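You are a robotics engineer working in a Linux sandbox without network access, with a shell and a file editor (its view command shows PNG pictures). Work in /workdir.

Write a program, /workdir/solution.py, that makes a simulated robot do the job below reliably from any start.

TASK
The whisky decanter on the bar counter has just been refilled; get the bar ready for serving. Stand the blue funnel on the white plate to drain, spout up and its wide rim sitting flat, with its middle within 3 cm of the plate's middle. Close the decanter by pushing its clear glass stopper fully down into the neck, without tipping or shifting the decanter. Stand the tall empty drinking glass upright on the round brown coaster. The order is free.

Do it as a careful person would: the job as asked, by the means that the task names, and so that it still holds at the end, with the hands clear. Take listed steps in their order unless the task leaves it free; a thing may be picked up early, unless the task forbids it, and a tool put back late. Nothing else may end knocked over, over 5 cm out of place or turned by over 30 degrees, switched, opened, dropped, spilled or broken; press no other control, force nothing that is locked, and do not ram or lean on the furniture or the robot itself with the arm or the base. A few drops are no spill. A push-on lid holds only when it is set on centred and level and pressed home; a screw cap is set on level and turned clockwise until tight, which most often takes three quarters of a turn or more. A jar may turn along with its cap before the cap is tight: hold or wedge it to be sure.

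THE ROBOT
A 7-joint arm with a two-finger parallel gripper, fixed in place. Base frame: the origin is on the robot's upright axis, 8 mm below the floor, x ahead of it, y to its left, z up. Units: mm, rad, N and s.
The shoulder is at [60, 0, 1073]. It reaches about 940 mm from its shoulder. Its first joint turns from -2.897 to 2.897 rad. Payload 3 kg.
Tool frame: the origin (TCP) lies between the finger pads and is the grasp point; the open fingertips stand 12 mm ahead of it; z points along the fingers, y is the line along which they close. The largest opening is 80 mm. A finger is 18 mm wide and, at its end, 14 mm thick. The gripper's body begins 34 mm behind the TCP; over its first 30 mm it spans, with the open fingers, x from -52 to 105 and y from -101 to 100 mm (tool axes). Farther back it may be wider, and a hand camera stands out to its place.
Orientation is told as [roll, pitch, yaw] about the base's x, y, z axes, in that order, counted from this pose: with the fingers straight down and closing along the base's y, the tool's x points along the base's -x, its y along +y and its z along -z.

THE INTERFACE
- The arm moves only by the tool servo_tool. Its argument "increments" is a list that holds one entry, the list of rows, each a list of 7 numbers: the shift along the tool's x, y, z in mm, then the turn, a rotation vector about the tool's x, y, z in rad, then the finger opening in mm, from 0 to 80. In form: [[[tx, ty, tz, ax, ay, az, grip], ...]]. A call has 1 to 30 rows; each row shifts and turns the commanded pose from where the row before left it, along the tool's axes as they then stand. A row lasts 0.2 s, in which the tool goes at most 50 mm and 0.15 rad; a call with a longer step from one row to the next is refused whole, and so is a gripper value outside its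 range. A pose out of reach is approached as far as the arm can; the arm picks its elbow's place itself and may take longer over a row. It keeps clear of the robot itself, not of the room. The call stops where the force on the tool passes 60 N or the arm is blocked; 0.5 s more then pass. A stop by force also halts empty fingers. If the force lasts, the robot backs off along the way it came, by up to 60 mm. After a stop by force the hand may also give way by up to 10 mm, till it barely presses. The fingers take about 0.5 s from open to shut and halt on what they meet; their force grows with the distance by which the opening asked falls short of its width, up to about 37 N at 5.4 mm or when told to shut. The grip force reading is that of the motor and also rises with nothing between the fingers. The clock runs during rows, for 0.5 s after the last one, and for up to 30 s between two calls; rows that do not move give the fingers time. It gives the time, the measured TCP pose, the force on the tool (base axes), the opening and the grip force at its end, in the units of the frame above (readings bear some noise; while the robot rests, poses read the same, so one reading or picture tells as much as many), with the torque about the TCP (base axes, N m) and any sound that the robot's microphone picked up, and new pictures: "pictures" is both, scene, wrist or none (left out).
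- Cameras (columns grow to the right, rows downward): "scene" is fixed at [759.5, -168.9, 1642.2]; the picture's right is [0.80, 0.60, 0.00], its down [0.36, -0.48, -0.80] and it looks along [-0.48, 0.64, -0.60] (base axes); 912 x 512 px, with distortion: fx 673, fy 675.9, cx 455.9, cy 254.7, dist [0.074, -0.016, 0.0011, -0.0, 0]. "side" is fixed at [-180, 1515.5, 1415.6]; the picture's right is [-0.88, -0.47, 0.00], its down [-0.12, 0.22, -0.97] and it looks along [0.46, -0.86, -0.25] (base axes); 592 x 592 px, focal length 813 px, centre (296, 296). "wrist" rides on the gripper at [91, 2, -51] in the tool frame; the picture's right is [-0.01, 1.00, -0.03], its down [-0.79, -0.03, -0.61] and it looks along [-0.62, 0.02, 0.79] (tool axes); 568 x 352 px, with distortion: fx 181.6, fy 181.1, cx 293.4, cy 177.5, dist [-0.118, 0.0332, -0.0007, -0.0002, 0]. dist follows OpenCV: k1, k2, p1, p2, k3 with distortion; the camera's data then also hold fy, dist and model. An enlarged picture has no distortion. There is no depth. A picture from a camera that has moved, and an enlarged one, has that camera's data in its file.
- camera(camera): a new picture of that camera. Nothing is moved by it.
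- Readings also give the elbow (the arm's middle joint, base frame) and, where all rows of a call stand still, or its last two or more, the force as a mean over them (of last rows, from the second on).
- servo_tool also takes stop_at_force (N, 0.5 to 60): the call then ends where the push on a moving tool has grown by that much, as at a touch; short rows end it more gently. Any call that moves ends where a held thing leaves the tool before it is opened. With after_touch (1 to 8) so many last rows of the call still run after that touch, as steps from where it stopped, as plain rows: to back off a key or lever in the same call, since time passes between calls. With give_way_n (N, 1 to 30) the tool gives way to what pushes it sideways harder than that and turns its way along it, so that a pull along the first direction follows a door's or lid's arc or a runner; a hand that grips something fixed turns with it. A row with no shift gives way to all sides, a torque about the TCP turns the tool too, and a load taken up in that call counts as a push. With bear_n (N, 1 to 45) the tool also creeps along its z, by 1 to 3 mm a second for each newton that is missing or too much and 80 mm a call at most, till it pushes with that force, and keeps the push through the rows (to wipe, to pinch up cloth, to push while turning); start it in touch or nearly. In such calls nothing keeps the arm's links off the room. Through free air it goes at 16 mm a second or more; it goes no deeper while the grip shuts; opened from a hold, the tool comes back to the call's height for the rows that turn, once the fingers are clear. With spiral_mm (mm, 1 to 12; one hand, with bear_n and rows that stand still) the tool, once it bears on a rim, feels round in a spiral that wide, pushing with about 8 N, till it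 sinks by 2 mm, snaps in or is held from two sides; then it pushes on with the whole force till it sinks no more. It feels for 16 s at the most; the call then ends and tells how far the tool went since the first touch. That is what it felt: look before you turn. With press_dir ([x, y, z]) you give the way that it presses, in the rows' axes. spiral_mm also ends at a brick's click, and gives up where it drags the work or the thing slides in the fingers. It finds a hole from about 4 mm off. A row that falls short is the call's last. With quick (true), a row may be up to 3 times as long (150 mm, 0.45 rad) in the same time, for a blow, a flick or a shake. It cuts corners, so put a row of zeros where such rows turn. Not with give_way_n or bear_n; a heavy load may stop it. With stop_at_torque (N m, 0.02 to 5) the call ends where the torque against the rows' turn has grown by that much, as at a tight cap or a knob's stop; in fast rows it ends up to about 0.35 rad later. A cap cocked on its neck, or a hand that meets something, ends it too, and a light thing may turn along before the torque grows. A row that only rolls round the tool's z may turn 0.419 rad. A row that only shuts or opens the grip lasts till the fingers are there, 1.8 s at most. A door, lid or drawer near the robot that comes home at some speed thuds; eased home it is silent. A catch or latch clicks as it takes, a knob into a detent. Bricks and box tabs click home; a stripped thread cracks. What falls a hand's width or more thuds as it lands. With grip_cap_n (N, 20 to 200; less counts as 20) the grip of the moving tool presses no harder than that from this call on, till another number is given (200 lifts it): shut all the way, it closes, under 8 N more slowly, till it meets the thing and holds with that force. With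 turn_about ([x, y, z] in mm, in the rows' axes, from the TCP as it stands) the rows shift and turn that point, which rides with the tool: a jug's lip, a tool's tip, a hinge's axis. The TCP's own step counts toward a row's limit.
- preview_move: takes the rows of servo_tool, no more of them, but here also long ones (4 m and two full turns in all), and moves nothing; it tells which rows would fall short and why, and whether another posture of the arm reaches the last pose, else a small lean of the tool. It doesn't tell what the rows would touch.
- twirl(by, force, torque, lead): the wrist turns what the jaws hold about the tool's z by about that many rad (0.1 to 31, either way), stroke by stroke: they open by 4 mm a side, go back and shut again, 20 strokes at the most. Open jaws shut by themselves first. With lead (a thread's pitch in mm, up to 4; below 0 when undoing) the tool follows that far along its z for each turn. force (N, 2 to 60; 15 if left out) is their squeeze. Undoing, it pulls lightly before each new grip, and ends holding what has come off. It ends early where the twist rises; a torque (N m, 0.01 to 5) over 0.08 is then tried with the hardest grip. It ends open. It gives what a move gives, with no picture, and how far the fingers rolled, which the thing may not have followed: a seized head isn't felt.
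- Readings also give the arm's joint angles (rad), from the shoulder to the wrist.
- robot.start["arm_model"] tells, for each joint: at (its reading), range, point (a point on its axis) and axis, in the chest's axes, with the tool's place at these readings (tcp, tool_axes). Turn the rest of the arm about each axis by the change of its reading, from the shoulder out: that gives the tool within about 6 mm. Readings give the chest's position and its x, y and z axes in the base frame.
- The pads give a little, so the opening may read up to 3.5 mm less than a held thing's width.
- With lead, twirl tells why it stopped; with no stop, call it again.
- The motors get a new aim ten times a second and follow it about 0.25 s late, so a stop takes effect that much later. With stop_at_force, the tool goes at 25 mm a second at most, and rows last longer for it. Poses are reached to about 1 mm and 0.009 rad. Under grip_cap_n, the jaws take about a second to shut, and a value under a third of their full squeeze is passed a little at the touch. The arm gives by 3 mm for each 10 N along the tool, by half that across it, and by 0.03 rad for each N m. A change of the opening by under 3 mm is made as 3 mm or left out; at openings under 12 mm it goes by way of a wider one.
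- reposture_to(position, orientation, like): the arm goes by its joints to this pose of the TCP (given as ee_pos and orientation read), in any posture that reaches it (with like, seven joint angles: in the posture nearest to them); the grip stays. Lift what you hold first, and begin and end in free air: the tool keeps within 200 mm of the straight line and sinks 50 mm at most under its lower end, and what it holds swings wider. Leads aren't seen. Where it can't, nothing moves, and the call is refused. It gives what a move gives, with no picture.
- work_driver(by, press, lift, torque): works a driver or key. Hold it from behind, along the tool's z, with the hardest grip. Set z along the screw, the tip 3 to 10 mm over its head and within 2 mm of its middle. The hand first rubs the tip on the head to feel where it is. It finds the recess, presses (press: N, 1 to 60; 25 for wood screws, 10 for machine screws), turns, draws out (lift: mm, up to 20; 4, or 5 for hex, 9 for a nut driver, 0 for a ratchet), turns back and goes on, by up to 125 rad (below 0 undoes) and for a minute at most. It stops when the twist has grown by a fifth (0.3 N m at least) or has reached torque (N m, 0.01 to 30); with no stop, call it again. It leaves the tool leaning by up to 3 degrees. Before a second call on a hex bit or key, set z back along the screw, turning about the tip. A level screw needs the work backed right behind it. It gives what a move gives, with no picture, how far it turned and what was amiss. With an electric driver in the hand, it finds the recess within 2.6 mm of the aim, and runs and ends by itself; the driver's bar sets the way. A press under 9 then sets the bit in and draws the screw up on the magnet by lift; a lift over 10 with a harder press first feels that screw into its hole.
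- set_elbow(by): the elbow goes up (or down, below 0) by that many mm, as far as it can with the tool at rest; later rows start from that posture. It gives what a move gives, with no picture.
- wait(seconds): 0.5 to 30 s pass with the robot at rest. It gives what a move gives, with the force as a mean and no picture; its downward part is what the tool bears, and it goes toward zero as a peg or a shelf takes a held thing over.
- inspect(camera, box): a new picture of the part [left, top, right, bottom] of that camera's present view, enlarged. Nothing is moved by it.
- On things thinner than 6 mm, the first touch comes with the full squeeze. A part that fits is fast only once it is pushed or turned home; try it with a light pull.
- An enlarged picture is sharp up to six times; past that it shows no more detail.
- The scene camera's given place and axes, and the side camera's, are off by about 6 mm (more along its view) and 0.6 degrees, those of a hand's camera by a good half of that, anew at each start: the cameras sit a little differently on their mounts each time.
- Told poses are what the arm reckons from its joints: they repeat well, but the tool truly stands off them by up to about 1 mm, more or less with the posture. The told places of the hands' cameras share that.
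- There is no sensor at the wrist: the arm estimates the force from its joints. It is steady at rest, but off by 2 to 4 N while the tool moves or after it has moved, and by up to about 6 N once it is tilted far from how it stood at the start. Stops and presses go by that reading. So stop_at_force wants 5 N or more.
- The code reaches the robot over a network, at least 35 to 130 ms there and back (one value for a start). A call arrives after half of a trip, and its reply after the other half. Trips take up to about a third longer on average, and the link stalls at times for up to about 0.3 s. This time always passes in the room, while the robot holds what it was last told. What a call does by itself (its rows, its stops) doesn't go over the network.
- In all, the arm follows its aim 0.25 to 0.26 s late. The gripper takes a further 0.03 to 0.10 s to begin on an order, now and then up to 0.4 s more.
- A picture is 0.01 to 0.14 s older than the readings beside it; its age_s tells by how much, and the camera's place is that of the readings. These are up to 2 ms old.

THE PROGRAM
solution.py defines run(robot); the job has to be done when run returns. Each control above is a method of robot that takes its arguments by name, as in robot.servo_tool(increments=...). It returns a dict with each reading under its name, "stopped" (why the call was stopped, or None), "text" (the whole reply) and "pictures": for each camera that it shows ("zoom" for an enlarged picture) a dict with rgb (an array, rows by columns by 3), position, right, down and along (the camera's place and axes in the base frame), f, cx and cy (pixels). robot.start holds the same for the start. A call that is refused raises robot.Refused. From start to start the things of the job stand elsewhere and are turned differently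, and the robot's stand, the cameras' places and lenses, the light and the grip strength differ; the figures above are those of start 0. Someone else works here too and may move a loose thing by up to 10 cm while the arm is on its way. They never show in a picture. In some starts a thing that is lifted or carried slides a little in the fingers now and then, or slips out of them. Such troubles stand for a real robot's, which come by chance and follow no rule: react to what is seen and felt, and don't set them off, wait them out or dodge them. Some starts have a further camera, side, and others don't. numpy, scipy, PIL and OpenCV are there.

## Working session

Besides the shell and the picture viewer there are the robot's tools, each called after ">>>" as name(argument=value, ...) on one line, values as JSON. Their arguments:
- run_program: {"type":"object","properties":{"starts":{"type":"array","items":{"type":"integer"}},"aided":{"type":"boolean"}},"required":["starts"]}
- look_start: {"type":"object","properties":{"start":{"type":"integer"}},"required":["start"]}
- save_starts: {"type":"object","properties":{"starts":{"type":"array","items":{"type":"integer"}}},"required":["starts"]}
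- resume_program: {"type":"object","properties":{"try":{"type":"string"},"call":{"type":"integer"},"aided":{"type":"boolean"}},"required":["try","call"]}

Start 0 reads:
t: 0.0
ee_pos: [362.6, 120.4, 1364.1]
orientation: [0.002, 0.003, -0.002]
force: [0.0, 0.0, 0.0]
moment: [0.0, 0.0, 0.0]
finger_gap: 79.9
gripper_force: 0.1
joint angles: [0.157, -0.593, 0.127, 1.864, 0.077, 1.869, 0.286]
elbow: [-49.0, -7.0, 1380.9]
chest position: [-0.1, 0.1, 1072.8]
chest axes: [[1.0, 0.0001, 0.0], [-0.0001, 1.0, 0.0], [0.0, 0.0, 1.0]]
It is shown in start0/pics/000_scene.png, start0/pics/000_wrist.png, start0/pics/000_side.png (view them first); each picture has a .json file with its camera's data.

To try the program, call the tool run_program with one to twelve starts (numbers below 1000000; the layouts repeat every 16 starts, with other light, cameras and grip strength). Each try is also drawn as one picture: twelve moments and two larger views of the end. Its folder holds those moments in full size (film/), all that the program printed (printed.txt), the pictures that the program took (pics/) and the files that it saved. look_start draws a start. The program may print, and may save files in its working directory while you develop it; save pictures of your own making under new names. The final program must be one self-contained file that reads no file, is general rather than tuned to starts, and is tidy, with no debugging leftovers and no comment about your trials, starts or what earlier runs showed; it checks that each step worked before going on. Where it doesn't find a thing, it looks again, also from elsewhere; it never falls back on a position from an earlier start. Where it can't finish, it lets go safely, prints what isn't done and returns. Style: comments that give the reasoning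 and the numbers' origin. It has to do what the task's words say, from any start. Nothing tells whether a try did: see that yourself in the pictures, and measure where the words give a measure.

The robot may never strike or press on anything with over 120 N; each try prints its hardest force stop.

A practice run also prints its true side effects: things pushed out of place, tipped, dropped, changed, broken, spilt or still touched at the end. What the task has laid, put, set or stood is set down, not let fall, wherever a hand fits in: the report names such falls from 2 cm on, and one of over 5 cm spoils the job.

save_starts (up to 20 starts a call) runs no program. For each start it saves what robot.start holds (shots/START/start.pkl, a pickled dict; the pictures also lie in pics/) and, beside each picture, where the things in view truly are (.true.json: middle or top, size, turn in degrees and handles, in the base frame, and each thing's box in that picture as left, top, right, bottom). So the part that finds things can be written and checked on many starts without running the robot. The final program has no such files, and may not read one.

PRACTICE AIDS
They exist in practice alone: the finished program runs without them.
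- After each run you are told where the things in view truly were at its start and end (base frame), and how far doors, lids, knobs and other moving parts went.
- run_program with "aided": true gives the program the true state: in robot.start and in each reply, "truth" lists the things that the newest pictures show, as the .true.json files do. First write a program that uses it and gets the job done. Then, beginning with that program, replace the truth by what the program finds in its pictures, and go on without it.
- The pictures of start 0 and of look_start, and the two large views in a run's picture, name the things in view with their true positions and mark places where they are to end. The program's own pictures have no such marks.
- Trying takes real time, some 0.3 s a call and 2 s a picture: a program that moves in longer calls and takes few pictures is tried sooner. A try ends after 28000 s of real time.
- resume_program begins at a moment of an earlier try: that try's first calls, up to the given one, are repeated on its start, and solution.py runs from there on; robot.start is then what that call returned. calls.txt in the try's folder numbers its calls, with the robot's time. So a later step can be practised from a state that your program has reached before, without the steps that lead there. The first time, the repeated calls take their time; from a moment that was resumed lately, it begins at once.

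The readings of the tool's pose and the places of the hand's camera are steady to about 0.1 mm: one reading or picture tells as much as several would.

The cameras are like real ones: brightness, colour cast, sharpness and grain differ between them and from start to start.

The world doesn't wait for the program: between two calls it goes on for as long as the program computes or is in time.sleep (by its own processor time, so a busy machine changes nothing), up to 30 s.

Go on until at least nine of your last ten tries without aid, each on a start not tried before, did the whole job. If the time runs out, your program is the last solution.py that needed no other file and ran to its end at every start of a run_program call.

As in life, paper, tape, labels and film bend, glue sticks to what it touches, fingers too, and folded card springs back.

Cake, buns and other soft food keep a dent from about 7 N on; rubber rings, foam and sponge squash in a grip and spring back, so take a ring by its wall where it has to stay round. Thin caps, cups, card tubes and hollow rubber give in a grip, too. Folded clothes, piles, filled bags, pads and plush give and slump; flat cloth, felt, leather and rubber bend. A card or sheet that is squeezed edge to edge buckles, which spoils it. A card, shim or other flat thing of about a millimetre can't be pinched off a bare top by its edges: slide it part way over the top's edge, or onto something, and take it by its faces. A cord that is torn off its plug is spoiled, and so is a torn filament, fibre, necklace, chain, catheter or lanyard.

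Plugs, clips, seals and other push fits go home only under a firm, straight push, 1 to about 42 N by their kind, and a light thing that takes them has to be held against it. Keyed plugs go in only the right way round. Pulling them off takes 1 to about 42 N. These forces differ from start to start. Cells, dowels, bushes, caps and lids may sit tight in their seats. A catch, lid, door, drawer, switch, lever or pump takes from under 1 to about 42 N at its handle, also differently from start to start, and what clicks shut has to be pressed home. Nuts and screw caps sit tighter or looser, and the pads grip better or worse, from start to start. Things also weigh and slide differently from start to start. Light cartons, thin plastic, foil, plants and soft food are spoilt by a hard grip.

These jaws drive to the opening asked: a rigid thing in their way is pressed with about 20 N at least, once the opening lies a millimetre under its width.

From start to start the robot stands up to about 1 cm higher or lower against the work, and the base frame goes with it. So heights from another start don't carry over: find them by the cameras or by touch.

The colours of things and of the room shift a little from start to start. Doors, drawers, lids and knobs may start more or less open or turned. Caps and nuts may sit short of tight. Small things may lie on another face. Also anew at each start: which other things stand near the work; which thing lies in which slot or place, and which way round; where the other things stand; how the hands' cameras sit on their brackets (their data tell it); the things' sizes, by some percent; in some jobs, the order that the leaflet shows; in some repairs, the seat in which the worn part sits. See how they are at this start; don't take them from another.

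```bash
cd /workdir; ls -laR . | head -50; cat start0/pics/*.json; nproc; free -g; python3 -c "import cv2, scipy, numpy; print(cv2.__version__, scipy.__version__, numpy.__version__)"; pip list 2>/dev/null
```

```text
.:
total 16
drwxr-xr-x  4 agent agent 4096 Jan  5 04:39 .
drwxr-xr-x 22 root  root  4096 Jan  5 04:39 ..
drwxr-xr-x  2 agent agent 4096 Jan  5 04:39 pics
drwxr-xr-x  3 agent agent 4096 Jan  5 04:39 start0

./pics:
total 8
drwxr-xr-x 2 agent agent 4096 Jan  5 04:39 .
drwxr-xr-x 4 agent agent 4096 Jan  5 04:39 ..

./start0:
total 12
drwxr-xr-x 3 agent agent 4096 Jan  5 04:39 .
drwxr-xr-x 4 agent agent 4096 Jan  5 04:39 ..
drwxr-xr-x 2 agent agent 4096 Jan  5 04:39 pics

./start0/pics:
total 1460
drwxr-xr-x 2 agent agent   4096 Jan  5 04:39 .
drwxr-xr-x 3 agent agent   4096 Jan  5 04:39 ..
-rw-r--r-- 1 agent agent    270 Jan  1  1970 000_scene.json
-rw-r--r-- 1 agent agent 593695 Jan  1  1970 000_scene.png
-rw-r--r-- 1 agent agent    199 Jan  1  1970 000_side.json
-rw-r--r-- 1 agent agent 558325 Jan  1  1970 000_side.png
-rw-r--r-- 1 agent agent    274 Jan  1  1970 000_wrist.json
-rw-r--r-- 1 agent agent 315628 Jan  1  1970 000_wrist.png
{"position": [759.5, -168.9, 1642.2], "right": [0.7977, 0.6031, 0.0], "down": [0.3636, -0.4809, -0.7978], "along": [-0.4812, 0.6364, -0.6029], "f": 673.0, "cx": 455.9, "cy": 254.7, "fy": 675.9, "dist": [0.074, -0.016, 0.0011, -0.0, 0], "model": "radial", "age_s": 0.085}{"position": [-180.0, 1515.5, 1415.6], "right": [-0.8828, -0.4698, 0.0], "down": [-0.1152, 0.2165, -0.9694], "along": [0.4554, -0.8558, -0.2453], "f": 813.3, "cx": 296.0, "cy": 296.0, "age_s": 0.105}{"position": [270.8, 122.2, 1415.9], "right": [0.0165, 0.9993, 0.0346], "down": [0.7909, -0.0343, 0.611], "along": [0.6117, 0.0172, -0.7909], "f": 181.6, "cx": 293.4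, "cy": 177.5, "fy": 181.1, "dist": [-0.118, 0.0332, -0.0007, -0.0002, 0], "model": "radial", "age_s": 0.083}2
               total        used        free      shared  buff/cache   available
Mem:               3           0           3           0           0           3
Swap:              0           0           0
4.12.0 1.16.1 2.3.5
```

View /workdir/start0/pics/000_scene.png

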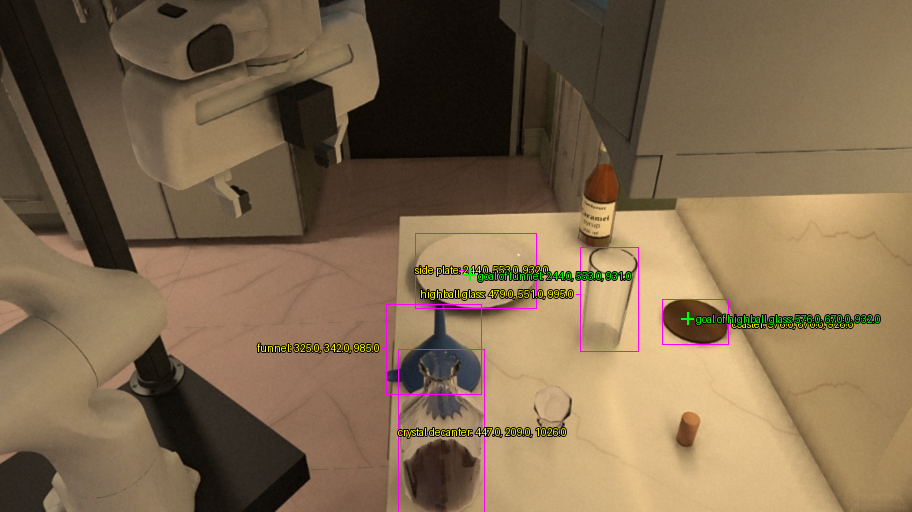

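View /workdir/start0/pics/000_wrist.png

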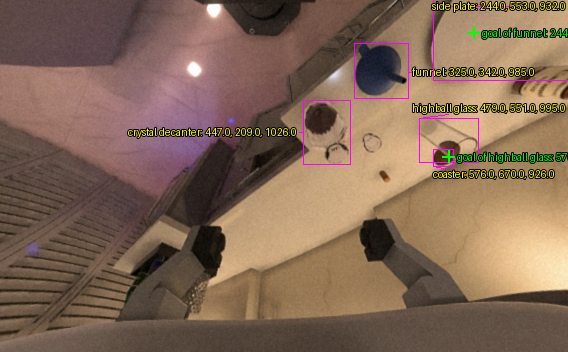

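View /workdir/start0/pics/000_side.png

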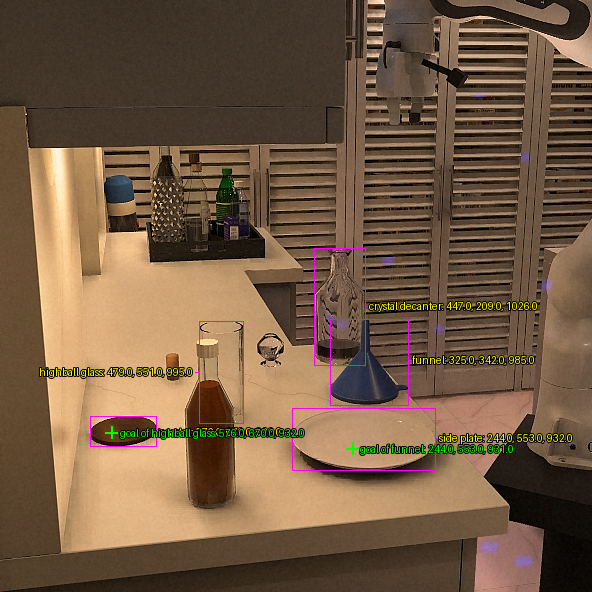

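>>> save_starts(starts=[0,1,2,3,4,5,6,7,8,9,10,11,12,13,14,15])

```text
shots/0: start.pkl, pics/000_scene.true.json, pics/000_wrist.true.json, pics/000_side.true.json
shots/1: start.pkl, pics/000_scene.true.json, pics/000_wrist.true.json, pics/000_side.true.json
shots/2: start.pkl, pics/000_scene.true.json, pics/000_wrist.true.json, pics/000_side.true.json
shots/3: start.pkl, pics/000_scene.true.json, pics/000_wrist.true.json, pics/000_side.true.json
shots/4: start.pkl, pics/000_scene.true.json, pics/000_wrist.true.json, pics/000_side.true.json
shots/5: start.pkl, pics/000_scene.true.json, pics/000_wrist.true.json, pics/000_side.true.json
shots/6: start.pkl, pics/000_scene.true.json, pics/000_wrist.true.json, pics/000_side.true.json
shots/7: start.pkl, pics/000_scene.true.json, pics/000_wrist.true.json, pics/000_side.true.json
shots/8: start.pkl, pics/000_scene.true.json, pics/000_wrist.true.json, pics/000_side.true.json
shots/9: start.pkl, pics/000_scene.true.json, pics/000_wrist.true.json, pics/000_side.true.json
shots/10: start.pkl, pics/000_scene.true.json, pics/000_wrist.true.json, pics/000_side.true.json
shots/11: start.pkl, pics/000_scene.true.json, pics/000_wrist.true.json, pics/000_side.true.json
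shots/12: start.pkl, pics/000_scene.true.json, pics/000_wrist.true.json, pics/000_side.true.json
shots/13: start.pkl, pics/000_scene.true.json, pics/000_wrist.true.json, pics/000_side.true.json
shots/14: start.pkl, pics/000_scene.true.json, pics/000_wrist.true.json, pics/000_side.true.json
shots/15: start.pkl, pics/000_scene.true.json, pics/000_wrist.true.json, pics/000_side.true.json
```

```bash
cd /workdir; ls -R shots/0; cat shots/0/pics/*.true.json; python3 -c "
import pickle
d=pickle.load(open('shots/0/start.pkl','rb'))
for k,v in d.items():
    if k=='pictures':
        for c,p in v.items():
            print(c,{a:(b if a!='rgb' else b.shape) for a,b in p.items()})
    else: print(k,repr(v))
"
```

```text
shots/0:
pics
start.pkl

shots/0/pics:
000_scene.json
000_scene.png
000_scene.true.json
000_side.json
000_side.png
000_side.true.json
000_wrist.json
000_wrist.png
000_wrist.true.json
{"time_s": 0.0, "things": [{"name": "funnel", "centre": [325.0, 342.0, 985.0], "size": [135.0, 115.0, 125.0], "yaw": -136.0, "tilt": 0, "foot_top_z": [922.0, 1047.0], "box": [386, 304, 481, 394]}, {"name": "side plate", "centre": [244.0, 553.0, 932.0], "size": [200.0, 197.0, 20.0], "yaw": 112.0, "tilt": 0, "foot_top_z": [922.0, 942.0], "box": [415, 233, 536, 308]}, {"name": "crystal decanter", "centre": [447.0, 209.0, 1026.0], "size": [92.0, 92.0, 207.0], "yaw": -73.0, "tilt": 0, "foot_top_z": [922.0, 1129.0], "box": [398, 349, 484, 514]}, {"name": "highball glass", "centre": [479.0, 551.0, 995.0], "size": [66.0, 63.0, 145.0], "yaw": -47.0, "tilt": 0, "foot_top_z": [922.0, 1067.0], "box": [580, 247, 638, 351]}, {"name": "coaster", "centre": [576.0, 670.0, 926.0], "size": [96.0, 96.0, 7.0], "yaw": 151.0, "tilt": 0, "foot_top_z": [922.0, 929.0], "box": [662, 299, 728, 344]}]}{"time_s":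 0.0, "things": [{"name": "funnel", "centre": [325.0, 342.0, 985.0], "size": [135.0, 115.0, 125.0], "yaw": -136.0, "tilt": 0, "foot_top_z": [922.0, 1047.0], "box": [330, 319, 408, 405]}, {"name": "side plate", "centre": [244.0, 553.0, 932.0], "size": [200.0, 197.0, 20.0], "yaw": 112.0, "tilt": 0, "foot_top_z": [922.0, 942.0], "box": [292, 408, 435, 470]}, {"name": "crystal decanter", "centre": [447.0, 209.0, 1026.0], "size": [92.0, 92.0, 207.0], "yaw": -73.0, "tilt": 0, "foot_top_z": [922.0, 1129.0], "box": [314, 248, 365, 365]}, {"name": "highball glass", "centre": [479.0, 551.0, 995.0], "size": [66.0, 63.0, 145.0], "yaw": -47.0, "tilt": 0, "foot_top_z": [922.0, 1067.0], "box": [199, 321, 243, 423]}, {"name": "coaster", "centre": [576.0, 670.0, 926.0], "size": [96.0, 96.0, 7.0], "yaw": 151.0, "tilt": 0, "foot_top_z": [922.0, 929.0], "box": [90, 416, 156, 446]}]}{"time_s": 0.0, "things": [{"name": "funnel", "centre": [325.0, 342.0, 985.0], "size": [135.0, 115.0, 125.0], "yaw": -136.0, "tilt": 0, "foot_top_z": [922.0, 1047.0], "box": [354, 43, 408, 98]}, {"name": "side plate", "centre": [244.0, 553.0, 932.0], "size": [200.0, 197.0, 20.0], "yaw": 112.0, "tilt": 0, "foot_top_z": [922.0, 942.0], "box": [433, -88, 589, 80]}, {"name": "crystal decanter", "centre": [447.0, 209.0, 1026.0], "size": [92.0, 92.0, 207.0], "yaw": -73.0, "tilt": 0, "foot_top_z": [922.0, 1129.0], "box": [303, 100, 350, 164]}, {"name": "highball glass", "centre": [479.0, 551.0, 995.0], "size": [66.0, 63.0, 145.0], "yaw": -47.0, "tilt": 0, "foot_top_z": [922.0, 1067.0], "box": [419, 118, 478, 162]}, {"name": "coaster", "centre": [576.0, 670.0, 926.0], "size": [96.0, 96.0, 7.0], "yaw": 151.0, "tilt": 0, "foot_top_z": [922.0, 929.0], "box": [433, 149, 453, 166]}]}stopped None
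text 't: 0.0\nee_pos: [362.6, 120.4, 1364.1]\norientation: [0.002, 0.003, -0.002]\nforce: [0.0, 0.0, 0.0]\nmoment: [0.0, 0.0, 0.0]\nfinger_gap: 79.9\ngripper_force: 0.1\njoint angles: [0.157, -0.593, 0.127, 1.864, 0.077, 1.869, 0.286]\nelbow: [-49.0, -7.0, 1380.9]\nchest position: [-0.1, 0.1, 1072.8]\nchest axes: [[1.0, 0.0001, 0.0], [-0.0001, 1.0, 0.0], [0.0, 0.0, 1.0]]'
t 0.0
ee_pos [362.6, 120.4, 1364.1]
orientation [0.002, 0.003, -0.002]
force [0.0, 0.0, 0.0]
moment [0.0, 0.0, 0.0]
finger_gap 79.9
gripper_force 0.1
joint angles [0.157, -0.593, 0.127, 1.864, 0.077, 1.869, 0.286]
elbow [-49.0, -7.0, 1380.9]
chest position [-0.1, 0.1, 1072.8]
chest axes [[1.0, 0.0001, 0.0], [-0.0001, 1.0, 0.0], [0.0, 0.0, 1.0]]
scene {'position': array([ 759.5, -168.9, 1642.2]), 'right': array([0.7977, 0.6031, 0.    ]), 'down': array([ 0.3636, -0.4809, -0.7978]), 'along': array([-0.4812,  0.6364, -0.6029]), 'f': 673.0, 'cx': 455.9, 'cy': 254.7, 'fy': 675.9, 'dist': array([ 0.074 , -0.016 ,  0.0011, -0.    ,  0.    ]), 'model': 'radial', 'age_s': 0.085, 'rgb': (512, 912, 3)}
wrist {'position': array([ 270.8,  122.2, 1415.9]), 'right': array([0.0165, 0.9993, 0.0346]), 'down': array([ 0.7909, -0.0343,  0.611 ]), 'along': array([ 0.6117,  0.0172, -0.7909]), 'f': 181.6, 'cx': 293.4, 'cy': 177.5, 'fy': 181.1, 'dist': array([-0.118 ,  0.0332, -0.0007, -0.0002,  0.    ]), 'model': 'radial', 'age_s': 0.083, 'rgb': (352, 568, 3)}
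side {'position': array([-180. , 1515.5, 1415.6]), 'right': array([-0.8828, -0.4698,  0.    ]), 'down': array([-0.1152,  0.2165, -0.9694]), 'along': array([ 0.4554, -0.8558, -0.2453]), 'f': 813.3, 'cx': 296.0, 'cy': 296.0, 'age_s': 0.105, 'rgb': (592, 592, 3)}
arm_model {'at': [0.15708, -0.59324, 0.12671, 1.86419, 0.07645, 1.86942, 0.28554], 'range': [[-2.86234, 2.86234], [-1.72788, 1.72788], [-2.86234, 2.86234], [0.10472, 3.03687], [-2.86234, 2.86234], [-0.57596, 3.12414], [-3.64774, 2.07694]], 'point': [[60.0, 0.0, 0.0], [60.0, 0.0, 0.0], [-114.5, -27.6, 262.0], [-49.1, -6.7, 307.8], [278.9, 95.3, 498.2], [278.9, 95.3, 498.2], [362.9, 120.1, 391.0]], 'axis': [[0.0, 0.0, 1.0], [-0.1564, 0.9877, 0.0], [-0.5522, -0.0874, 0.8291], [-0.2586, 0.9634, -0.0706], [0.9184, 0.2679, 0.2911], [-0.2807, 0.9598, 0.0024], [-0.0038, 0.0014, -1.0]], 'slides': [False, False, False, False, False, False, False], 'tcp': [362.6, 120.3, 291.0], 'tool_axes': [[-1.0, 0.001, 0.0038], [0.001, 1.0, 0.0014], [-0.0038, 0.0014, -1.0]]}
```

```bash
cd /workdir; mkdir -p v; cat > mont.py <<'E'
import pickle,cv2,numpy as np,sys
def load(s): return pickle.load(open(f'shots/{s}/start.pkl','rb'))
if __name__=='__main__':
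  for cam in ['scene','side','wrist']:
    for g in range(4):
        ims=[load(s)['pictures'][cam]['rgb'][:,:,::-1].copy() for s in range(g*4,g*4+4)]
        print([i.shape for i in ims])
        for i,im in enumerate(ims): cv2.putText(im,str(g*4+i),(5,25),0,1,(0,255,0),2)
        cv2.imwrite(f'v/{cam}{g}.png',np.vstack([np.hstack(ims[:2]),np.hstack(ims[2:])]))
E
python3 mont.py
```

```text
[(512, 912, 3), (512, 912, 3), (512, 912, 3), (512, 912, 3)]
[(512, 912, 3), (512, 912, 3), (512, 912, 3), (512, 912, 3)]
[(512, 912, 3), (512, 912, 3), (512, 912, 3), (512, 912, 3)]
[(512, 912, 3), (512, 912, 3), (512, 912, 3), (512, 912, 3)]
[(592, 592, 3), (592, 592, 3), (592, 592, 3), (592, 592, 3)]
[(592, 592, 3), (592, 592, 3), (592, 592, 3), (592, 592, 3)]
[(592, 592, 3), (592, 592, 3), (592, 592, 3), (592, 592, 3)]
[(592, 592, 3), (592, 592, 3), (592, 592, 3), (592, 592, 3)]
[(352, 568, 3), (352, 568, 3), (352, 568, 3), (352, 568, 3)]
[(352, 568, 3), (352, 568, 3), (352, 568, 3), (352, 568, 3)]
[(352, 568, 3), (352, 568, 3), (352, 568, 3), (352, 568, 3)]
[(352, 568, 3), (352, 568, 3), (352, 568, 3), (352, 568, 3)]
```

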